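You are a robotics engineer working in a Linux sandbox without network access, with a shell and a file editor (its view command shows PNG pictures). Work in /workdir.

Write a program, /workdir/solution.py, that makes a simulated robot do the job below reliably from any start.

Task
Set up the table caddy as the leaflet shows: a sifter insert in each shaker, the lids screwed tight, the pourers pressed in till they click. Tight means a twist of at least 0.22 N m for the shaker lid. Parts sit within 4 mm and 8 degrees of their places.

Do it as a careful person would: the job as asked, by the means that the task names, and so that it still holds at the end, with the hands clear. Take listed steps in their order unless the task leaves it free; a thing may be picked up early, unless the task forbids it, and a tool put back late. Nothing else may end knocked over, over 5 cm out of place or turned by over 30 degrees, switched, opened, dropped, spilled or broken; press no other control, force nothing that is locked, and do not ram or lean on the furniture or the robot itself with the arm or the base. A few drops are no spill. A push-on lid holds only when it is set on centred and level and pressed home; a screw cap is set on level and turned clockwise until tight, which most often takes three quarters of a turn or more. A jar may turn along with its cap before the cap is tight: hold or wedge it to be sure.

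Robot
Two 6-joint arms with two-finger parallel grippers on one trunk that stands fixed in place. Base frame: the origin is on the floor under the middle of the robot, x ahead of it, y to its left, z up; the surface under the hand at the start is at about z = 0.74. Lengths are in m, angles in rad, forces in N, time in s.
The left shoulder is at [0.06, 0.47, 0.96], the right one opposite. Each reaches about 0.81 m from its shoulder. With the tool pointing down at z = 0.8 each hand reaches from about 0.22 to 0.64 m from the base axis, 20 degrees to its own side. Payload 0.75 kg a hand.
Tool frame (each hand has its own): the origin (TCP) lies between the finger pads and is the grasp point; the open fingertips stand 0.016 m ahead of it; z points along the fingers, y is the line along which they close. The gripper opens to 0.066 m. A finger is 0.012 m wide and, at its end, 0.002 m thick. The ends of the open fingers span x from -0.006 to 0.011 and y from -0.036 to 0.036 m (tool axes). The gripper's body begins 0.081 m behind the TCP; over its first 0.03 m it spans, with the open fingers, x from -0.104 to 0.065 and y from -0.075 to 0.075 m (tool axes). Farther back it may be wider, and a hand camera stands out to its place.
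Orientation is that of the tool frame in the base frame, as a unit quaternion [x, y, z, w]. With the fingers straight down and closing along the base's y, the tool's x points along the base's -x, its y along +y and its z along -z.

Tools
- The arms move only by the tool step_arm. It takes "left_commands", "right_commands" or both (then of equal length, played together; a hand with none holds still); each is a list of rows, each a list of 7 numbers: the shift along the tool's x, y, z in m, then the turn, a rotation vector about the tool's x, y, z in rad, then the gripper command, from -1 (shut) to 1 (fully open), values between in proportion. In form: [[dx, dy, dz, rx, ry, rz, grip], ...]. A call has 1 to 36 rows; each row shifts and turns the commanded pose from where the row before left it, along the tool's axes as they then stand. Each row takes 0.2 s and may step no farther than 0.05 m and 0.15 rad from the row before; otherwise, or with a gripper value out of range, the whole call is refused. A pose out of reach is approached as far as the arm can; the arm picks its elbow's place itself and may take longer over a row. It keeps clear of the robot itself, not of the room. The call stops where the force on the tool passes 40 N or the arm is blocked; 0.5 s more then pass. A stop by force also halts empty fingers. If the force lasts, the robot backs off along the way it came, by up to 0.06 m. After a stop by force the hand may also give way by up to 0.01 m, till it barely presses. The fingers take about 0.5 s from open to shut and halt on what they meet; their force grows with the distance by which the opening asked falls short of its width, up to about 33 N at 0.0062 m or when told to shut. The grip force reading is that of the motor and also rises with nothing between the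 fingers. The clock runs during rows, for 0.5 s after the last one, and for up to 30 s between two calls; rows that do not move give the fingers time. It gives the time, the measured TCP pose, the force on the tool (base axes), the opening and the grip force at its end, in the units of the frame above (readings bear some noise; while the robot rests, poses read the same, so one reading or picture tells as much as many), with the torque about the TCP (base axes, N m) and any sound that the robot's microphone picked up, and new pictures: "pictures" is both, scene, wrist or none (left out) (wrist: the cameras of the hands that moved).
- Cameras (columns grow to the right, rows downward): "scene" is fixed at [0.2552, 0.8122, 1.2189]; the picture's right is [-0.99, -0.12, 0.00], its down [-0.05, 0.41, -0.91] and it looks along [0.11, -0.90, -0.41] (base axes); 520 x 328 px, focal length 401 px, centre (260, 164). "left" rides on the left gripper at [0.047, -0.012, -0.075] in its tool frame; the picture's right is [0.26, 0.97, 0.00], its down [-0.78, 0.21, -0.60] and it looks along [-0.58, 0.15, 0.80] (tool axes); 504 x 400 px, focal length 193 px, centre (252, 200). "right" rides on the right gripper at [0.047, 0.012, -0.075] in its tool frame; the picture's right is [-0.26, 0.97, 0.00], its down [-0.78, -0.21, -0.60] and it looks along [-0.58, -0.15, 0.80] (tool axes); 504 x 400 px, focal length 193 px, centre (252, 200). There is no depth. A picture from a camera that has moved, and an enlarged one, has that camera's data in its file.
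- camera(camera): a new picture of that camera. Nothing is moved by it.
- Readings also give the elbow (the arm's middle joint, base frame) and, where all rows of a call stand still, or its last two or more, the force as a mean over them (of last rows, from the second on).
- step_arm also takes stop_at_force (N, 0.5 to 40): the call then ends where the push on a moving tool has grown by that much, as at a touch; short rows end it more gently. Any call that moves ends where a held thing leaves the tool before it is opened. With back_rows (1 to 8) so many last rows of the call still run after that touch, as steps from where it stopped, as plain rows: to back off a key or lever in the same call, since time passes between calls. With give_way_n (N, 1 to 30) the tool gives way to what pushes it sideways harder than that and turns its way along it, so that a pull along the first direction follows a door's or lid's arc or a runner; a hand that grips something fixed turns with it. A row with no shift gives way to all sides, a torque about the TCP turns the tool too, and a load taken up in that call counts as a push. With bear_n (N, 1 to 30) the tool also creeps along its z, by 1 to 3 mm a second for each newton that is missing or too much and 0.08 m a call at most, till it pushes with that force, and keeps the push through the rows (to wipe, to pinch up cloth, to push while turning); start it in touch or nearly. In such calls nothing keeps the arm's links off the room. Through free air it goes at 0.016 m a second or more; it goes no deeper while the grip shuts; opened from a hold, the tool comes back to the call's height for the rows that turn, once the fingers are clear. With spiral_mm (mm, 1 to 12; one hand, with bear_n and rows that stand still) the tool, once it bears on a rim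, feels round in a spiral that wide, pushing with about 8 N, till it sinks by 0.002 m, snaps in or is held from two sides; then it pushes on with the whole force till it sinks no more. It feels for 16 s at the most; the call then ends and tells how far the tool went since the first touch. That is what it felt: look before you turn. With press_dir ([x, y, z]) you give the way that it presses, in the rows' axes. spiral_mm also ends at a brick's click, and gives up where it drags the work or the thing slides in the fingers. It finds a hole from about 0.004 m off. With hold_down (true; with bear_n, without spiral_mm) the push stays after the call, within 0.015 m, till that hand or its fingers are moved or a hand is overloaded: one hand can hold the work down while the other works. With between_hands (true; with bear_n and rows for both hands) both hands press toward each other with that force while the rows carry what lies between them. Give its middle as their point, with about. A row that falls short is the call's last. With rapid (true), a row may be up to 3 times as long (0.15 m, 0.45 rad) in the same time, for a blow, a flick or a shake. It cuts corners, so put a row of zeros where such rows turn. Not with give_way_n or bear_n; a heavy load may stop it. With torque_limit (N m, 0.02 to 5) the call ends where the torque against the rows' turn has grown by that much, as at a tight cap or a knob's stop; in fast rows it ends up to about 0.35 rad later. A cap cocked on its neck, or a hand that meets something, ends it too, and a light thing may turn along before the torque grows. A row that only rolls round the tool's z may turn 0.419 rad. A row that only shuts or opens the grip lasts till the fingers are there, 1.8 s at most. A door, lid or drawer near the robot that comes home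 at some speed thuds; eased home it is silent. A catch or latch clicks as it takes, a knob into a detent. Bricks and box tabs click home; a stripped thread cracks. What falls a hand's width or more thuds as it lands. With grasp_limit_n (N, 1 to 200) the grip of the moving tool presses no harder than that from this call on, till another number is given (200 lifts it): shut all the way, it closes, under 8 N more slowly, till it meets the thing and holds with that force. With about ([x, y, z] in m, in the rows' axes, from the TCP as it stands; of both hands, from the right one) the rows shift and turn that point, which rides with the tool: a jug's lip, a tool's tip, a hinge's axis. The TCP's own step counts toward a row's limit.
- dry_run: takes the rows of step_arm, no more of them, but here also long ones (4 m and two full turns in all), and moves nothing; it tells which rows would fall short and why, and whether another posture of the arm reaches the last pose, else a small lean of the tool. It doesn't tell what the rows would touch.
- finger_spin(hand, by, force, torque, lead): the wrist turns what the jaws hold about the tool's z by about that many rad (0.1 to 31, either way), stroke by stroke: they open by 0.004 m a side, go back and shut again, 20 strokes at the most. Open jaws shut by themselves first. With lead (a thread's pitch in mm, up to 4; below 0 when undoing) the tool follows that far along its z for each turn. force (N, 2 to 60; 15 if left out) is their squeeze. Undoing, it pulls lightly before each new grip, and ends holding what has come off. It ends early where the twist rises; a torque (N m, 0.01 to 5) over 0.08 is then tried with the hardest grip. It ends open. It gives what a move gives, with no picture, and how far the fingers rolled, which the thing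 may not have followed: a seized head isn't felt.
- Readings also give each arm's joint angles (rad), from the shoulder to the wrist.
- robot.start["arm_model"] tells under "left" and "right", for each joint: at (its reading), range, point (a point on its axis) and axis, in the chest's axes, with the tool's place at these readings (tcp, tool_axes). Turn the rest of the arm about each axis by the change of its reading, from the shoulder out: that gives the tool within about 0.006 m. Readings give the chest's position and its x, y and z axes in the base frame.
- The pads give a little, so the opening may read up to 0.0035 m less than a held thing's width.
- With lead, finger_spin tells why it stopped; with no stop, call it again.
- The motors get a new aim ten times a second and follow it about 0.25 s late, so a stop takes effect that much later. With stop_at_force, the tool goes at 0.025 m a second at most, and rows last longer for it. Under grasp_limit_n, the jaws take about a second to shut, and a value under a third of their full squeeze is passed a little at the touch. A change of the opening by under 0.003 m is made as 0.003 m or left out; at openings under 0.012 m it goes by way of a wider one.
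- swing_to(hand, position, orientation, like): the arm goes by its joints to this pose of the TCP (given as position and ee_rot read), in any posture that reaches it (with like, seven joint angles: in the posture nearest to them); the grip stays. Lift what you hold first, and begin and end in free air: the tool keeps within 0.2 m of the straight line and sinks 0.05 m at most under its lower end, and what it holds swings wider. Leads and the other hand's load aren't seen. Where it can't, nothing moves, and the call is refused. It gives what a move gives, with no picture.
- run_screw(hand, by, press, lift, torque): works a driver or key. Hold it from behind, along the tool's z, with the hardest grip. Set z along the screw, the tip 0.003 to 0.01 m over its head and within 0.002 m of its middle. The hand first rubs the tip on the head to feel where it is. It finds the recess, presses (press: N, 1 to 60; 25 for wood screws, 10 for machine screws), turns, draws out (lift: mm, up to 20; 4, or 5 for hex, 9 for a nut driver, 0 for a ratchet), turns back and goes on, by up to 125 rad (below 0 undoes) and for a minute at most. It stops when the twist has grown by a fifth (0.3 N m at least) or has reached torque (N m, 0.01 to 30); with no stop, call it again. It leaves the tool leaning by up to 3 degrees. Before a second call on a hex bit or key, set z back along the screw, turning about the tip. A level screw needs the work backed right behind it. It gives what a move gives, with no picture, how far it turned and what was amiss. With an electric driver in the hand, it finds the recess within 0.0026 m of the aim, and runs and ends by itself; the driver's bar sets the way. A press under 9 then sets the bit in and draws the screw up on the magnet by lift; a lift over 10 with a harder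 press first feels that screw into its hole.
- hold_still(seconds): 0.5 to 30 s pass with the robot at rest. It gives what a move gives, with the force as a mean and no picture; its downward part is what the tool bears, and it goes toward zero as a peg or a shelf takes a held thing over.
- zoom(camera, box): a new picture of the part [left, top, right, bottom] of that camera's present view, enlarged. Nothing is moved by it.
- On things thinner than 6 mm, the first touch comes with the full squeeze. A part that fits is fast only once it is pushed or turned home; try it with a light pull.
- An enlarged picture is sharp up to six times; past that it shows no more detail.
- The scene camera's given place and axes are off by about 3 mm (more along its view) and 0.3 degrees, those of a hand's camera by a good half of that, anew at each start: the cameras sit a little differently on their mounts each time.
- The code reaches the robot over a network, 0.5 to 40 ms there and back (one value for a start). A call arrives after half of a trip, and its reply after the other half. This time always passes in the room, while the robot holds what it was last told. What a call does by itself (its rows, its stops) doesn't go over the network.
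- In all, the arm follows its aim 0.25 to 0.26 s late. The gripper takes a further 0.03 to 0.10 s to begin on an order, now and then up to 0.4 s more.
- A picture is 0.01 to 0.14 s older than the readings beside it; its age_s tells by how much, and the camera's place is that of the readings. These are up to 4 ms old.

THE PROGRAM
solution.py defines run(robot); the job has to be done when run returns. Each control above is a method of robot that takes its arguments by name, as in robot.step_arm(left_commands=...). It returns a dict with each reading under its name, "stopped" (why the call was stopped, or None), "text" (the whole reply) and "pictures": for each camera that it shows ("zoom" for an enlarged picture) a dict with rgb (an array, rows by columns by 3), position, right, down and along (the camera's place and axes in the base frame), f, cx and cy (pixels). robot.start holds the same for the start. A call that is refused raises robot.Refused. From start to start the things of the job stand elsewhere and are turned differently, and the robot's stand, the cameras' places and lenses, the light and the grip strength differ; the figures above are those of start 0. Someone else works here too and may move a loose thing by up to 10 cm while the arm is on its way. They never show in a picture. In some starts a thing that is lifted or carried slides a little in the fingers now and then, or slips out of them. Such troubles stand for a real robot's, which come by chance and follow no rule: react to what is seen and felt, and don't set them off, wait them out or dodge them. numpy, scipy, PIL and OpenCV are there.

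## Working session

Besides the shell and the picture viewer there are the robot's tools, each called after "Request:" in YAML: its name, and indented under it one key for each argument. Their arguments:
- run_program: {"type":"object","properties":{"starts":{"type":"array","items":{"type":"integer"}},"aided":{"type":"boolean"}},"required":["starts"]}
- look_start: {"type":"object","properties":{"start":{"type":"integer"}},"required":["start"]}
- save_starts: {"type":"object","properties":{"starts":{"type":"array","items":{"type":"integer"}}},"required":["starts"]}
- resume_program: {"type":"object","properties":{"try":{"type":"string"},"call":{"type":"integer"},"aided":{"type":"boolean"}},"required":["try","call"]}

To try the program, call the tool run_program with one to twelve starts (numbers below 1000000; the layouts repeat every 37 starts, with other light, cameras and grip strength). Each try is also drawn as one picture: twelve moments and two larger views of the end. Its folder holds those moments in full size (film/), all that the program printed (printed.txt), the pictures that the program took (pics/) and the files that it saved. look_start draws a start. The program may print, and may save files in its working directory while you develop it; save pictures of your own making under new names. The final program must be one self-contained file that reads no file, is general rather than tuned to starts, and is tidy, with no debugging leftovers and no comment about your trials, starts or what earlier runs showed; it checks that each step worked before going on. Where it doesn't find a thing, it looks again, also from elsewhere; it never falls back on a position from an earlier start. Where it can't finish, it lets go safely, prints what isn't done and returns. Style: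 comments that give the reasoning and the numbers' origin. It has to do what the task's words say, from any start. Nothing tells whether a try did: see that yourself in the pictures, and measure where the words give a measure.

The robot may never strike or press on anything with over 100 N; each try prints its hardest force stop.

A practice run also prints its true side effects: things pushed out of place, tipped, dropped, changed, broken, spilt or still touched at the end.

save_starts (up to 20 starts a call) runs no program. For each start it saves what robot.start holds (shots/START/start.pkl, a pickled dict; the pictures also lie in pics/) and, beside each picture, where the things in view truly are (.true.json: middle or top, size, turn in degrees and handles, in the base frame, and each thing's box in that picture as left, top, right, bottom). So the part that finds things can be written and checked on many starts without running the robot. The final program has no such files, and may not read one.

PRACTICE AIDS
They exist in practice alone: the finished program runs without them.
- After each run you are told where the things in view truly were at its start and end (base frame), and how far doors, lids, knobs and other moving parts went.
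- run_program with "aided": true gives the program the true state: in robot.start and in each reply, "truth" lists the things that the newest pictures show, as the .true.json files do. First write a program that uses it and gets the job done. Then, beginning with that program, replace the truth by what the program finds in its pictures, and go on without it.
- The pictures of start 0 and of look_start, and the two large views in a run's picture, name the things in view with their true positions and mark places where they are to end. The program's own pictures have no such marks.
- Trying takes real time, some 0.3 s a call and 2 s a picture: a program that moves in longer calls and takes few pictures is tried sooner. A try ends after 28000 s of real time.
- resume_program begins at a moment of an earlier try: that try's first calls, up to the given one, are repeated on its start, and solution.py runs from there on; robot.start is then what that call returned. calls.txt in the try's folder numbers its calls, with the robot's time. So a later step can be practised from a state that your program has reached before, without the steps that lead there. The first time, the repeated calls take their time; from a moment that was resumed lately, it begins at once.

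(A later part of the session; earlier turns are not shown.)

```bash
cd /workdir && cat src/50* src/55* src/58*
```

```text
# ---------------------------------------------------------------- the parts' shapes
# A shape is a list of short edge pieces. Its frame lies in the middle of its foot, z up.
# Measures are in mm here, taken from close pictures of the parts.

def ring(radius, count=20):
    a = np.arange(count) * 2 * np.pi / count
    return np.c_[np.cos(a), np.sin(a)] * radius * 2 / (1 + np.cos(np.pi / count))


def square(half, corner):
    """A square with rounded corners."""
    return np.array([(half - corner) * np.sqrt(2) * compass((k + 0.5) * np.pi / 2)[:2]
                     + corner * compass((k + j / 2) * np.pi / 2)[:2] for k in range(4) for j in range(3)])


def edge(a, b, normal, outward, paint, weight, beyond=None):
    """Pieces of about 9 mm. A face's edge shows while the face does; the edge between two
    faces of a round wall (`beyond` is the second) shows where it is the wall's outline."""
    count = max(1, int(round(norm(b - a) / 9)))
    return [(a + (b - a) * (k + 0.5) / count, unit(b - a), normal, outward,
             np.zeros(3) if beyond is None else beyond, paint, weight * norm(b - a) / count)
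            for k in range(count)]


def face(corners, paint, weight=1.0, hole=False):
    """A flat face or a mark on one; its corners go anticlockwise seen from outside."""
    corners = np.array(corners, float)
    following = np.roll(corners, -1, 0)
    normal = unit(np.cross(corners, following).sum(0))
    return sum((edge(a, b, normal, np.cross(unit(b - a), normal) * (-1 if hole else 1), paint, weight)
                for a, b in zip(corners, following)), [])


def level(outline, z):
    return np.c_[outline, np.full(len(outline), z)]


def wall(low, high, paint, weight=1.0, rims=(True, True)):
    """The wall between two outlines."""
    along = unit(np.roll(low, -1, 0) - low)
    normals = unit(np.cross(along, high - low))
    pieces = []
    for k, n in enumerate(normals):
        j, rise = (k + 1) % len(low), np.cross(n, along[k])
        pieces += edge(low[k], high[k], n, unit(n + normals[k - 1]), paint, weight, normals[k - 1])
        if rims[0]:
            pieces += edge(low[k], low[j], n, -rise, paint, weight)
        if rims[1]:
            pieces += edge(high[k], high[j], n, rise, paint, weight)
    return pieces


def block(outline, z0, z1, paint, top=None, weight=1.0):
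    low, high = level(outline, z0), level(outline, z1)
    return (wall(low, high, paint, weight, (True, False)) + face(high, top or paint, weight)
            + face(low[::-1], paint, weight))


def marks(left, right, low, high, distance, sides, paint, weight):
    """The same oblong mark on several upright sides, the first of them facing along y."""
    corners = np.array([[distance, left, low], [distance, right, low], [distance, right, high], [distance, left, high]])
    return sum((face(corners @ rot_z(np.pi / 2 + 2 * np.pi * k / sides).T, paint, weight) for k in range(sides)), [])


def tube(radius, z0, z1, paint, weight=1.0, rims=(False, False), count=20):
    return wall(level(ring(radius, count), z0), level(ring(radius, count), z1), paint, weight, rims)


def disc(radius, z, paint, weight=1.0, hole=False, at=(0, 0), count=20):
    return face(level(ring(radius, count) + at, z), paint, weight, hole)


def skyline(radius, z, paint, weight=1.0):
    """The top rim of a round wall, where it is the part's outline."""
    corners = level(ring(radius), z)
    return sum((edge(a, b, n, unit(n + UP), paint, weight, UP) for a, b in zip(corners, np.roll(corners, -1, 0))
                for n in [np.cross(unit(b - a), UP)]), [])


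def bottle_edges(label, contents, label_z, inner, filled, neck_z, height, neck, bore):
    return (marks(-15.3, 15.3, label_z - 8.1, label_z + 8.1, 22.6, 4, label, 2.0)
            + block(square(inner, 3.5), 3, filled, contents, weight=0.7)
            + tube(neck, neck_z, height, "glass", 0.3)
            + disc(neck, height, "glass", 0.3) + disc(bore, height, "glass", 0.3, True))


def insert_edges():
    return (tube(18, 7.4, 12.5, "white", 0.3, (True, False)) + disc(17.7, 13, "white", 0.5) + skyline(17.8, 12.9, "white")
            + disc(2.4, 13, "black", 4.0, count=6)
            + tube(15, 0, 3, "white", 0.4, (True, False)) + face(level(ring(15), 0)[::-1], "white", 0.5))


def lid_edges():
    return (tube(23, 0, 19, "black", 1.0, (True, False)) + disc(22.7, 19.7, "lid top")
            + face(level(ring(23), 0)[::-1], "black"))


def pot_edges():
    return (tube(15, 0, 42.5, "mirror", 0.5, (True, False)) + disc(14.8, 43, "steel")
            + face(level(ring(14.8), 0)[::-1], "mirror")
            + tube(11, 46, 61, "picks", 1.0, (True, True), 12))


def card_edges():
    """The sheet, its red band, and the stem and the bar of its number."""
    return (marks(-28, 28, 0, 100, 1, 2, "paper", 0.5) + marks(-28, 28, 93.2, 100, 1, 2, "red", 1.0)
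            + marks(3.5, 11.5, 44, 72, 1, 2, "red", 1.0) + marks(-15.5, 15.5, 36.5, 43, 1, 2, "red", 1.0))


def pourer_edges():
    knee, tip = level(ring(3.2, 8), 48), level(ring(2.3, 8) + (0, 5), 66)
    return (tube(12.1, 18, 26.5, "black", 1.0, (True, False)) + disc(11.5, 27.5, "black")
            + disc(7.6, 30.3, "steel", count=12)
            + wall(level(ring(4.2, 8), 33), knee, "mirror", 0.5, (False, False))
            + wall(knee, tip, "mirror", 0.5, (False, False)) + face(tip, "mirror"))


def on_leaflet(left, right, low, high):
    """An oblong on the leaflet, which leans back by 30 degrees; x points away from its reader."""
    return np.array([(v / 2, -u, v * 0.866) for u, v in [(left, low), (right, low), (right, high), (left, high)]])


def leaflet_edges():
    """The sheet, and its dark plan of the caddy."""
    return face(on_leaflet(-212, 212, 3, 303), "paper", 0.3)[::3] + face(on_leaflet(38, 162, 15, 83), "brown")[::2]


# Each paint as close pictures show it: its hue in degrees (the heading of the first two
# `tones`), how widely that strays, the least and the most saturation, and whether it is darker
# (-1) or lighter (1) than what lies beside it. Glare pales a colour and the board tinges it.
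PAINTS = {
    "red": (19, 0.2, 0.3, 3, -1), "flakes": (48, 0.25, 0.15, 3, 0), "red oil": (25, 0.3, 0.08, 3, 0),
    "green": (110, 0.16, 0.25, 3, -1), "oregano": (101, 0.16, 0.1, 3, 0), "olive": (90, 0.1, 0.08, 3, 0),
    "yellow": (77, 0.1, 0.42, 3, -1), "cheese": (80, 0.16, 0.06, 0.5, 0),
    "blue": (228, 0.16, 0.12, 3, -1), "salt": (76, 0.16, -0.15, 0.17, 0),
    "purple": (-27, 0.3, 0.12, 3, -1), "vinegar": (70, 0.16, -0.1, 0.4, 0),
    "white": (76, 0.16, -0.15, 0.16, 1), "black": (76, 0.16, -0.15, 0.6, -1),
    "lid top": (76, 0.16, -0.15, 0.17, 0), "steel": (70, 0.16, -0.15, 0.2, 1),
    "mirror": (70, 0.16, -0.15, 0.7, 0), "picks": (66, 0.1, 0.1, 0.7, 0),
    "paper": (65, 0.16, -0.15, 0.25, 0), "glass": (90, 0.16, -0.3, 0.6, 0),
    "brown": (42, 0.25, 0.05, 3, -1),
}


def paint_table(paints):
    hue, *rest = np.float32([PAINTS[p] for p in paints]).T
    return np.array([np.cos(np.radians(hue)), np.sin(np.radians(hue)), *rest])


def likeness(colours, c, s, strays, least, most):
    """From 0 to 1: how well colours match a paint, whose hue has this cosine and sine."""
    along = colours[..., 0] * c + colours[..., 1] * s
    across = (colours[..., 1] * c - colours[..., 0] * s) / (0.035 + strays * abs(along))
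    return np.clip(np.minimum(along - least, most - along) * 10 + 0.5, 0, 1) * np.exp(-0.5 * across ** 2)


class Shape:
    def __init__(self, pieces):
        points, along, normal, outward, beyond, paints, weight = zip(*pieces)
        self.along, self.normal, self.outward, self.beyond = np.float32([along, normal, outward, beyond])
        self.points, self.weight = np.float32(points) / 1000, np.float32(weight) / 1000
        self.paints = np.array(paints)
        self.looks, self.tone = np.split(paint_table(paints), [5])
        self.tone = self.tone[0]
        self.outline = self.beyond.any(1)
        self.middle = (self.points.min(0) + self.points.max(0)) / 2

    def showing(self, eyes):
        """How plainly each piece shows from these places (n, 3) in the shape's frame."""
        facing = eyes @ self.normal.T - (self.points * self.normal).sum(1)
        turns_away = facing * (eyes @ self.beyond.T - (self.points * self.beyond).sum(1)) < 0
        facing /= norm(eyes - self.middle)[:, None]
        return np.where(self.outline, turns_away, np.clip((facing - 0.1) * 2.5, 0, 1))

    def evidence(self, view, poses, straddle):
        """For each pose, the summed match of the pieces that show, and their summed weight.

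        A piece matches where its paint lies `straddle` m inside it and another colour outside."""
        local = np.float32(inv(view.T)) @ poses
        weight = self.showing(-np.einsum("kji,kj->ki", local[:, :3, :3], local[:, :3, 3])) * self.weight
        shown = np.flatnonzero(weight)
        k, n = np.divmod(shown, len(self.weight))
        ends = []  # pixels as complex numbers
        for s in (0, straddle):
            points = np.vstack([(self.points + np.float32(s) * self.outward).T, np.ones_like(self.weight)])
            x, y, z = ((local[:, axis] @ points).take(shown) for axis in range(3))
            ends.append((x + 1j * y) * (np.float32(view.f) / np.maximum(z, 1e-4)) + complex(*view.centre))
        across = ends[1] - ends[0]
        across *= np.maximum(1.7 / (abs(across) + 1e-6), 1)  # a picture blurs an edge over 3 pixels
        sides = [uv.view(np.float32).reshape(-1, 2) for uv in (ends[0] - across, ends[0] + across)]
        weight = weight.take(shown) * sample(view.free, sides[0], True) * sample(view.free, sides[1], True)
        inside, outside = map(view.colours, sides)
        step, tone = inside - outside, self.tone[n]
        contrast = np.hypot(step[:, 0], step[:, 1]) + np.where(tone, tone * step[:, 2], abs(step[:, 2]))
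        match = likeness(inside, *self.looks.take(n, 1)) * np.clip(contrast * 4 - 0.15, 0, 1)
        return np.bincount(k, weight * match, len(poses)), np.bincount(k, weight, len(poses))

    def match(self, views, poses, straddle, count=8):
        """From 0 to 1: how well the sharpest few views show this shape at each pose."""
        middles, poses = poses[:, :3, :3] @ self.middle + poses[:, :3, 3], np.float32(poses)
        cells, cell_of = np.unique(np.round(middles / 0.015) @ [1, 1j, 1e-3], return_index=True, return_inverse=True)[1:]
        best = sharpest(views, middles[cells], count)
        good, seen = np.zeros(len(poses)), np.full(len(poses), 0.15 * self.weight.sum())
        batch = 200000 // len(self.weight)
        for view, chosen in zip(views, best):
            used = np.flatnonzero(chosen[cell_of])
            for k in range(0, len(used), batch):
                some = used[k:k + batch]
                a, b = self.evidence(view, poses[some], straddle)
                good[some] += a
                seen[some] += b
        return good / seen

    def fit(self, views, T, sigma, reaches=(0.003, 0.002, 0.001)):
        """Moves a pose till the shape's edges lie on the pictures'. sigma tells how far it may
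        shift and turn (base axes, about its middle); reaches, how far to look in each round."""
        about = pose(self.middle)
        x, first = np.zeros(6), T @ about

        def residual(x):
            T = nudged(first, x) @ inv(about)
            return np.concatenate([((v.project(apply(T, p)) - uv) * normal).sum(1) * size
                                   for v, p, uv, normal, size in edges])

        for reach in reaches:
            edges, R = [], T[:3, :3].T
            for v in views:
                size = v.pixel_size(apply(T, self.middle))
                n = (self.showing(apply(inv(T), v.eye)[None])[0] > 0.3) & v.sees(apply(T, self.points))
                n &= self.paints != "picks"  # they have no sharp outline
                if reach > 0.0015:
                    n &= self.paints != "glass"  # too faint to be told from other edges nearby
                if n.any():
                    uv, normal, strength = v.snap(apply(T, self.points[n]), self.outward[n] @ R,
                                                  self.along[n] @ R, max(reach / size, 1.5), self.tone[n])
                    ok = strength > 0.04
                    edges.append((v, self.points[n][ok], uv[ok], normal[ok], size))
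            if edges:
                x = robust_fit(residual, sigma, reach / 2, x)[0]
                T = nudged(first, x) @ inv(about)
        return T
# ---------------------------------------------------------------- the kinds of parts

def tilted(angle, count):
    """Tipped by an angle towards each of several headings."""
    return [rot_z(a) @ rot_y(angle) for a in np.arange(count) * 2 * np.pi / count]


def turned(period, count):
    return [rot_z(a) for a in np.arange(count) * period / count]


def sketch(edges, count=48):
    """A few pieces that stand for them all in a first, wide search."""
    edges = [e for e in edges if e[5] != "glass" and (not e[4].any() or e[4][2] == 1)]
    total = np.cumsum([e[6] for e in edges])
    picked = np.unique(np.searchsorted(total, (np.arange(count) + 0.5) / count * total[-1]))
    return [(*edges[k][:6], total[-1] / len(picked)) for k in picked]


class Kind:
    """solids: (outline, from, to) in mm, which together hold the part.
    period: the turn about z after which it is the same again; 0 for a round part.
    key: a paint that few other things have. stances: the ways it may stand or lie.
    sure: a match that only the true part reaches; other places stay under 0.7 of it."""

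    def __init__(self, name, edges, solids, period, key, stances, sure):
        self.name, self.period, self.key, self.stances, self.sure = name, period, key, stances, sure
        self.shape, self.sketch = Shape(edges), Shape(sketch(edges))
        self.solids = [np.vstack([level(outline, z0), level(outline, z1)]) / 1000 for outline, z0, z1 in solids]
        self.hull = np.vstack(self.solids)
        self.height = self.hull[:, 2].max()
        self.middle = UP * self.height / 2
        self.radius = norm(self.hull - self.middle).max()


# A bottle is square with cut corners. It stands, lies on a side, or lies on a cut corner.
BODY = np.array([(22.5, 17.5), (17.5, 22.5), (-17.5, 22.5), (-22.5, 17.5)])
BODY = np.vstack([BODY, -BODY])
BOTTLE_STANCES = [turned(np.pi / 2, 6), tilted(np.pi / 2, 24), [R @ rot_z(np.pi / 4) for R in tilted(np.pi / 2, 24)]]


def shaker(name, label, contents):
    return Kind(name, bottle_edges(label, contents, 34.2, 21.3, 51.5, 65, 78, 19, 16),
                [(BODY, 0, 60), (ring(19, 12), 60, 78)], np.pi / 2, label, BOTTLE_STANCES, 0.4)


def cruet(name, label, contents):
    return Kind(name, bottle_edges(label, contents, 63, 20.6, 79, 106, 122, 12.2, 8.7),
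                [(BODY, 0, 90), (ring(19, 12), 90, 100), (ring(12.2, 12), 100, 122)], np.pi / 2, label,
                BOTTLE_STANCES, 0.4)


SHAKERS = [shaker("chilli flakes", "red", "flakes"), shaker("oregano", "green", "oregano"),
           shaker("cheese", "yellow", "cheese"), shaker("salt", "blue", "salt")]
CRUETS = [cruet("olive oil", "green", "olive"), cruet("chilli oil", "red", "red oil"),
          cruet("vinegar", "purple", "vinegar")]
# Lids and inserts that have slid off the board lean on its edge.
INSERT = Kind("insert", insert_edges(), [(ring(15, 12), 0, 7.4), (ring(18, 12), 7.4, 13)], 0, None,
              [[np.eye(3)], tilted(0.8, 12)], 0.55)
LID = Kind("lid", lid_edges(), [(ring(23, 12), 0, 20)], 0, None, [[np.eye(3)], tilted(0.53, 12)], 0.65)
POT = Kind("toothpicks", pot_edges(), [(ring(15, 12), 0, 44), (ring(12, 12), 44, 62)], 0, None,
           [[np.eye(3)], tilted(np.pi / 2, 18), tilted(0.55, 8)], 0.45)
CARD = Kind("card", card_edges(), [(np.array([(28, 1), (-28, 1), (-28, -1), (28, -1)]), 0, 100)], np.pi, None,
            [turned(np.pi, 18)], 0.3)
POURER = Kind("pourer", pourer_edges(), [(ring(8.5, 12), 0, 18), (ring(12.1, 12), 18, 30), (ring(5, 8) + (0, 2), 30, 66)],
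              2 * np.pi, None, [[np.eye(3)]], 0.45)
WANTED = {**dict.fromkeys(SHAKERS + CRUETS, 1), LID: 4, INSERT: 4, POURER: 3, CARD: 1, POT: 1}
LEAFLET = Shape(leaflet_edges())
# ---------------------------------------------------------------- what stands where
TRAY_Z, TRAY_SIZE = 0.758, np.array([0.13, 0.195])
POCKET_DEPTH = 0.020
MAP_CORNER, MAP_STEP, MAP_SHAPE = np.array([0.0, -0.9]), 0.003, (360, 600)
MARGINS = (0.002, 0.005, 0.010, 0.020)  # room kept to the side, from the least to the wanted


def past_edge(T, size, points):
    """How far points lie outside a level oblong; below zero within it."""
    return (abs(apply(inv(T), points)[..., :2]) - size / 2).max(-1)


class Part:
    """A part of the job. `seat` is the place that it sits in; it is `done` once it stays there."""

    def __init__(self, kind, T):
        self.kind, self.pose, self.seat, self.done = kind, T, None, False
        self.failed = []  # tool poses at which taking it has gone wrong

    @property
    def middle(self):
        return apply(self.pose, self.kind.middle)

    @property
    def solids(self):
        return [apply(self.pose, s) for s in self.kind.solids]


class Heights:
    """How high the things reach over each spot of the table, widened by each of the MARGINS."""

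    def __init__(self, solids, sill):
        self.sill = sill
        heights = np.zeros(MAP_SHAPE, np.float32)
        for corners in sorted(solids, key=lambda s: s[:, 2].max()):
            cells = np.round(((corners[:, :2] - MAP_CORNER) / MAP_STEP - 0.5) * 16).astype(np.int32)
            cv2.fillConvexPoly(heights, cv2.convexHull(cells[:, ::-1].copy()), float(corners[:, 2].max()), shift=4)
        self.plain = heights.ravel()
        self.wide = []
        for margin in MARGINS:  # filling has already added half a cell
            n = int(margin / MAP_STEP)
            disc = norm(grid(span(n, 1), span(n, 1))) <= n + 0.3
            self.wide.append(cv2.dilate(heights, disc.reshape(2 * n + 1, -1).astype(np.uint8)).ravel())

    @staticmethod
    def cells(x, y):
        i = np.clip((x - MAP_CORNER[0]) / MAP_STEP, 0, MAP_SHAPE[0] - 1).astype(np.int32)
        j = np.clip((y - MAP_CORNER[1]) / MAP_STEP, 0, MAP_SHAPE[1] - 1).astype(np.int32)
        return i * MAP_SHAPE[1] + j

    def room(self, poses, points, spare=0.0):
        """How many of the MARGINS a body keeps at each pose; `spare` is its room beneath."""
        points = np.float32(np.c_[points, np.ones(len(points))].T)
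        kept = np.zeros(len(poses), int)
        for k in range(0, len(poses), 1000):
            x, y, z = (np.float32(poses[k:k + 1000, axis]) @ points for axis in range(3))
            z[(y < self.sill) & (abs(z - 1.017) < 0.035)] = 0  # the window's sill juts out of the wall
            cells, z = self.cells(x, y), z - np.float32(spare)
            kept[k:k + 1000] = sum((wide.take(cells) < z).all(1) for wide in self.wide)
        return kept


class World:
    """Poses of the board's top, the caddy, the tray and the leaflet; and the parts."""

    def __init__(self, board, caddy):
        self.board, self.caddy = board, caddy
        self.tray = self.leaflet = None
        self.holders, self.parts = [], []

    def of(self, *kinds):
        return [p for p in self.parts if p.kind in kinds]

    def caddy_solid(self):
        return apply(self.caddy, grid([-0.145, 0.145], [-0.08, 0.08], [BOARD_Z - CADDY_Z, 0]))

    def furniture(self):
        """The room's measures are counted from the board's middle, as pictures of it give them."""
        solids = [apply(self.board, s) for s in (
            grid([-0.21, 1], [-1, 1], [TABLE_Z - BOARD_Z]),
            grid([-0.16, 0.16], [-0.44, 0.44], [0]),
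            grid([-1, 1], [-1, -0.6], [2]),  # the wall
            grid([0.05, 0.35], [0.54, 0.85], [0.06]))]  # the towel
        solids.append(grid([0, 0.13], [-0.3, 0.3], [2]))  # the robot's own trunk
        if self.tray is not None:
            solids.append(apply(self.tray, grid(*np.outer(TRAY_SIZE / 2, [-1, 1]), [0])))
        if self.leaflet is not None:  # as steps, and as a block over its stand
            solids += [apply(self.leaflet, grid([x - 0.01, 0.22], [-0.215, 0.215], [1.73 * x + 0.005]))
                       for x in np.arange(1, 16) / 100]
        return solids + self.holders

    def heights(self, *without):
        return Heights(self.furniture() + [self.caddy_solid()]
                       + [s for p in self.parts if p not in without for s in p.solids], self.board[1, 3] - 0.545)
```

```bash
cd /workdir && cat src/60* src/62* 
```

```text
# ---------------------------------------------------------------- finding the parts
SEARCH_STEP = 0.007


def resting(kind, R, places):
    """Poses with the part's middle over these places (x, y, level), its lowest point on the level."""
    poses = np.tile(pose(R=R), (len(places), 1, 1))
    poses[:, :3, 3] = places - np.r_[(R @ kind.middle)[:2], (kind.hull @ R[2]).min()]
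    return poses


def paint_maps(views, paint):
    for v in views:
        like = likeness(v.small - v.kin.cast, *paint_table([paint])[:5]) * v.free[::4, ::4]
        n = int(0.05 * v.f) | 1  # about a bottle's width, from a survey's distance
        yield np.minimum(cv2.blur(like, (n, n)), 0.04)


def hide(views, solids):
    """Takes what is already known out of the pictures, so that it is not found again as something else."""
    for v in views:
        for corners in solids:
            if (apply(inv(v.T), corners)[:, 2] > 0.02).all():
                cv2.fillConvexPoly(v.free, cv2.convexHull(np.round(v.project(corners)).astype(np.int32)), 0)


def table_cells(board):
    """Places on the board and on the table round it, from its front edge and the wall on."""
    return apply(board, grid(np.arange(-0.21, 0.39, SEARCH_STEP), np.arange(-0.6, 0.6, SEARCH_STEP), [0])) * [1, 1, 0]


def keyed(kind, views, cells, area):
    """The cells, of this many m2, in whose neighbourhood the views show most of a kind's key paint."""
    middles, votes = cells + UP * (BOARD_Z + 0.03), 0
    chosen = sharpest(views, middles, 8)
    for v, patch, used in zip(views, paint_maps(views, kind.key), chosen):
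        votes = votes + used * sample(patch, v.project(middles) / 4)
    return cells[np.argsort(-votes / (chosen.sum(0) + 0.5))[:int(area / SEARCH_STEP ** 2)]]


def places_for(kind, stance, world, cells):
    """The cells where a part may rest in this stance, each with the height of what bears it."""
    board, tray = past_edge(world.board, BOARD_SIZE, cells), past_edge(world.tray, TRAY_SIZE, cells)
    upright = stance[0][2, 2]
    if kind in (CARD, POURER) and upright > 0.99:  # these stand only in their holders
        return cells[tray < 0] + UP * TRAY_Z
    if kind in (LID, INSERT) and 0.1 < upright < 0.99:
        return cells[abs(board - 0.005) < 0.012] + UP * TABLE_Z
    rim = 0.012 if kind is INSERT else 0  # the tray's white corners would pass for inserts
    return np.vstack([cells[tray < -rim] + UP * TRAY_Z, cells[(board < 0.005) & (tray > rim)] + UP * BOARD_Z,
                      cells[board > 0] + UP * TABLE_Z])


def polish(kind, views, T, far, turn, step):
    """The best pose on a fine grid near T, then fitted to the edges; and its match."""
    middle = apply(T, kind.middle)
    views = [v for v, good in zip(views, sharpest(views, middle[None], 8)) if good[0]]
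    if not views:
        return 0.0, T
    shifts = grid(span(far, step), span(far, step), [0])
    poses = np.vstack([np.tile(pose(middle, rot_z(yaw)) @ pose(-middle) @ T, (len(shifts), 1, 1)) for yaw in span(turn, 0.08)])
    poses[:, :3, 3] += np.tile(shifts, (len(poses) // len(shifts), 1))
    T = poses[kind.shape.match(views, poses, 1.3 * step).argmax()]
    tilt = 0.08 if 0.1 < abs(T[2, 2]) < 0.99 else 1e-4  # only a leaning part is free in its tilt
    T = kind.shape.fit(views, T, [0.004, 0.004, 0.002, tilt, tilt, 0.06 if turn else 1e-4])
    return kind.shape.match(views, T[None], 0.002)[0] * (0.93 if tilt > 0.01 else 1), T  # it fits more easily


def sightings(kind, stance, views, places, count):
    """The best few places for one stance, as (match, pose)."""
    if not len(places):
        return []
    poses = np.vstack([resting(kind, R, places) for R in stance])
    poses = poses[np.argsort(-kind.sketch.match(views, poses, 0.004, 4))[:150 * count]]
    scores = kind.shape.match(views, poses, 0.004)
    middles = poses[:, :3, :3] @ kind.middle + poses[:, :3, 3]
    found = []
    for _ in range(count):
        k = scores.argmax()
        if scores[k] > 0.1:
            found.append(polish(kind, views, poses[k], 0.005, 0.16 if len(stance) > 1 else 0, 0.0025))
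        scores[norm(middles - middles[k]) < 0.025] = 0
    return found


def look_round(kind, views, world, middle, far):
    """The best (match, pose) in any stance within `far` of a place."""
    cells = grid(span(far, SEARCH_STEP), span(far, SEARCH_STEP), [0]) + middle * [1, 1, 0]
    found = [f for stance in kind.stances
             for f in sightings(kind, stance, views, places_for(kind, stance, world, cells), 1)]
    return max(found, key=lambda f: f[0], default=(0.0, None))


def find_tray(views, world):
    """The tray is the one large patch on the board that is neither yellow nor wood."""
    corner, shape, step = np.array([0.15, -0.8]), (175, 375), 0.004
    grey = from_above(views, [~np.logical_or(*board_and_wood(v)) for v in views], TRAY_Z, corner, shape, step)
    cells = grid(corner[0] + np.arange(shape[0]) * step, corner[1] + np.arange(shape[1]) * step, [0])
    grey *= (past_edge(world.board, BOARD_SIZE, cells) < -0.01).reshape(shape)
    tray = best_box(grey, corner, step, TRAY_SIZE, span(np.pi / 2, 0.04))
    return None if tray is None else flat_pose(*tray, TRAY_Z)


def find_leaflet(views, world):
    """It stands behind the board and faces the robot."""
    poses = np.array([world.board @ flat_pose(*t, TABLE_Z - BOARD_Z)
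                      for t in grid(np.arange(0.16, 0.3, 0.008), span(0.2, 0.008), span(0.24, 0.04))])
    return LEAFLET.fit(views, poses[LEAFLET.match(views, poses, 0.006).argmax()],
                       [0.005, 0.005, 1e-4, 1e-4, 1e-4, 0.03], (0.006, 0.003))


def find_parts(views, world):
    """Adds the parts that the world still lacks, and returns faint sightings of any not found.

    Standing parts on the board come first, being quick to find; the search widens for the rest."""
    views = [v.copy() for v in views]
    hide(views, [world.caddy_solid()] + [s for p in world.parts for s in p.solids]
         + [apply(world.leaflet, on_leaflet(-212, 212, 0, 303) / 1000)])
    cells, faint = table_cells(world.board), []
    for wide in (False, True):
        for kind, count in WANTED.items():
            missing = count - len(world.of(kind))
            if not missing:
                continue
            some = cells if wide else cells[past_edge(world.board, BOARD_SIZE, cells) < 0.01]
            some = keyed(kind, views, some, 0.06) if kind.key else some
            seen = [f for stance in kind.stances[:None if wide else 1]
                    for f in sightings(kind, stance, views, places_for(kind, stance, world, some), missing + 1)]
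            for match, T in sorted(seen, key=lambda f: -f[0]):
                middle = apply(T, kind.middle)
                if not missing or match < 0.5 * kind.sure or not any(v.sees(middle) for v in views):
                    continue
                match, T = max(polish(kind, views, T, 0, 0, 0.002), look_round(kind, views, world, middle, 0.007),
                               key=lambda f: f[0])
                if match > kind.sure:
                    world.parts.append(Part(kind, T))
                    world.parts[-1].match = match
                    hide(views, world.parts[-1].solids)
                    missing -= 1
                elif wide:
                    faint.append((match / kind.sure, kind, middle))
    return sorted((f for f in faint if len(world.of(f[1])) < WANTED[f[1]]), key=lambda f: -f[0])
# ---------------------------------------------------------------- the hand and its grasps
PAD = 0.012  # the pads grip best this far ahead of the TCP
STAND_OFF = 0.075  # the hand looks at a part from this far back along its fingers


def wire_box(x, y, z, step=0.016):
    """Points along the edges of a box."""
    axes = [np.linspace(a, b, int((b - a) / step) + 2) for a, b in (x, y, z)]
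    points = grid(*axes)
    return points[sum(np.isin(points[:, k], axes[k][[0, -1]]) for k in range(3)) > 1]


# Rail, camera, the housing opposite and the wrist, in tool axes, from pictures of the gripper.
HAND_BODY = np.vstack([wire_box((-0.024, 0.024), (-0.079, 0.079), (-0.09, -0.056)),
                       wire_box((0.035, 0.068), (-0.026, 0.026), (-0.10, -0.064)),
                       wire_box((-0.108, -0.03), (-0.028, 0.028), (-0.146, -0.086), 0.025),
                       wire_box((-0.033, 0.033), (-0.033, 0.033), (-0.23, -0.11), 0.04)])
FOREARM_BODY = np.array([(x, y, z) for x in np.arange(-0.27, 0, 0.03) for y in (-0.04, 0, 0.04) for z in (-0.07, 0.04)])


def hand_points(gap):
    """The hand as points. A finger widens and thickens from its tip to its root."""
    z = np.array([0.016, 0.010, 0.003, -0.005, -0.014, -0.024, -0.036, -0.05])
    half, thick = 0.0068 + 0.19 * (0.016 - z), 0.0025 + 0.53 * (0.016 - z)
    return np.vstack([np.c_[half * a, side * (gap / 2 + thick * b), z] for side in (1, -1)
                      for a, b in ((-1, 0), (1, 0), (-0.85, 1), (0, 1), (0.85, 1))] + [HAND_BODY])


def backed(T, by):
    """Tool poses drawn back along the fingers."""
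    return T @ pose(-UP * by)


def grasp(z, yaw, lean):
    """The tool in a part's frame: its pads level with each other at height z, its fingers leaning."""
    return backed(pose(UP * z, tool_axes(yaw, lean, yaw)), PAD)


def pierces(kind, points):
    """Whether any of each set of points (..., n, 3), in the part's frame, lies within the part."""
    hit = False
    for solid in kind.solids:
        outline = solid[:len(solid) // 2]
        normals = np.cross(unit(np.roll(outline, -1, 0) - outline), UP)
        inside = (points @ normals.T - (outline * normals).sum(1)).max(-1) < 0.001
        hit = hit | (inside & (points[..., 2] > solid[0, 2] - 0.003) & (points[..., 2] < solid[-1, 2] + 0.003)).any(-1)
    return hit


class Grasps:
    """The ways to hold one kind of part. `poses` has a row for each, with all its equal turns.

    bands: (height of the pads, width there, headings, cost)."""

    def __init__(self, kind, bands, most_lean):
        turns = [pose(R=R) for R in (turned(2 * np.pi, round(2 * np.pi / kind.period)) if kind.period else turned(2 * np.pi, 24))]
        poses, self.width, self.cost = [], [], []
        for z, width, yaws, cost in bands:
            for yaw, lean in itertools.product(yaws, span(most_lean, 0.15)):
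                # The insert's flange is only just thicker than the fingertips' corners reach down.
                G = grasp(z + (0.006 * abs(np.sin(lean)) if kind is INSERT else 0), yaw, lean)
                if not pierces(kind, np.array([apply(backed(G, b), hand_points(width + 0.004)) for b in (0, 0.02)])).any():
                    poses.append(turns @ G)
                    self.width.append(width)
                    # A slight lean with the camera beneath gives the best view.
                    self.cost.append(cost + 0.8 * abs(lean - 0.25) + 0.3 * (lean < 0))
        self.poses, self.width, self.cost = np.array(poses), np.array(self.width), np.array(self.cost)


def bottle_grasps(kind, heights, neck_z, neck):
    """By two sides, by two cut corners, or by the neck. Low grips are only for moving it about."""
    return Grasps(kind, [(z, 0.045, [0], cost) for z, cost in heights]
                  + [(z, 0.0566, [np.pi / 4], cost + 1.5) for z, cost in heights]
                  + [(neck_z, neck, np.arange(4) * np.pi / 8, 1.5)], 2.7)


GRASPS = {
    **dict.fromkeys(SHAKERS, bottle_grasps(SHAKERS[0], [(0.044, 0), (0.032, 0.3), (0.016, 0.8)], 0.071, 0.038)),
    **dict.fromkeys(CRUETS, bottle_grasps(CRUETS[0], [(0.073, 0), (0.056, 0.2), (0.038, 0.4), (0.018, 1)], 0.113, 0.0244)),
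    INSERT: Grasps(INSERT, [(0.009, 0.036, [0], 0)], 1.5),
    LID: Grasps(LID, [(0.012, 0.046, [0], 0)], 1.5),
    POT: Grasps(POT, [(0.035, 0.03, [0], 0), (0.018, 0.03, [0], 0.5)], 2.7),
    CARD: Grasps(CARD, [(0.075, 0.002, [0], 0)], 1.2),
    POURER: Grasps(POURER, [(0.024, 0.0242, np.arange(24) * np.pi / 12, 0)], 1.35),
}


def opening_for(width):
    return np.minimum(width + 0.014, FULL_GAP)


# What it costs to keep none, one, ... or all of the MARGINS.
CRAMPED = np.array([np.inf, 4.0, 1.5, 0.5, 0.0])
# Within EASE of its range's end a joint costs more and more: a stretched arm is soft and
# inexact, and a straight wrist makes the two rolls whirl.
EASE, STRAIN = np.array([0.2, 0.15, 0.6, 0.6, 0.4, 0.35]), np.array([2, 2, 4, 2, 3, 3])


def strain(arm, poses):
    q = arm.inverse(poses) - arm.errors[:6]
    slack = np.nan_to_num(np.minimum(q - JOINT_LOW, JOINT_HIGH - q), nan=-1)
    return np.where((slack > 0).all(-1), np.clip(1 - slack / EASE, 0, 1) ** 2 @ STRAIN, np.inf)


def forearm_poses(arm, poses):
    q = arm.inverse(poses)
    result = backed(poses, HAND)
    result[:, :3, :3] = Rotation.from_euler("ZY", np.c_[q[:, 0], q[:, 1] + q[:, 2] - np.pi / 2]).as_matrix()
    return result


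def effort(arm, heights, poses, gap, backs=(0,)):
    """The cost of having the tool at each pose, and at these distances back from it."""
    cost = np.maximum(strain(arm, poses), strain(arm, backed(poses, backs[-1])))
    kept = np.full(len(poses), len(MARGINS)) * np.isfinite(cost)
    for back in backs:
        k = np.flatnonzero(kept)
        kept[k] = np.minimum(kept[k], heights.room(backed(poses[k], back), hand_points(gap), 0.002))
    k = np.flatnonzero(kept)
    if len(k):
        kept[k] = np.minimum(kept[k], heights.room(forearm_poses(arm, poses[k]), FOREARM_BODY, 0.005))
    return cost + CRAMPED[kept]


def grasp_efforts(arms, heights, kind, poses, usable=True):
    """For each pose of a part, arm and grasp: the cost of its best turn, and which turn that is."""
    grasps = GRASPS[kind]
    cost = np.full((len(poses), len(arms)) + grasps.poses.shape[:2], np.inf, np.float32)
    usable = np.broadcast_to(usable, cost.shape[1:3])
    for a, arm in enumerate(arms):
        for width in np.unique(grasps.width):
            g = np.flatnonzero((grasps.width == width) & usable[a])
            for k in range(0, len(poses) if len(g) else 0, 16):
                tools = poses[k:k + 16, None, None] @ grasps.poses[g]
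                some = np.full(tools.shape[:3], np.inf)
                down = tools[..., 2, 2] < 0.1
                some[down] = effort(arm, heights, tools[down], opening_for(width), (0, 0.02, 0.045, STAND_OFF))
                cost[k:k + 16, a, g] = some
    return cost.min(-1), cost.argmin(-1)
```

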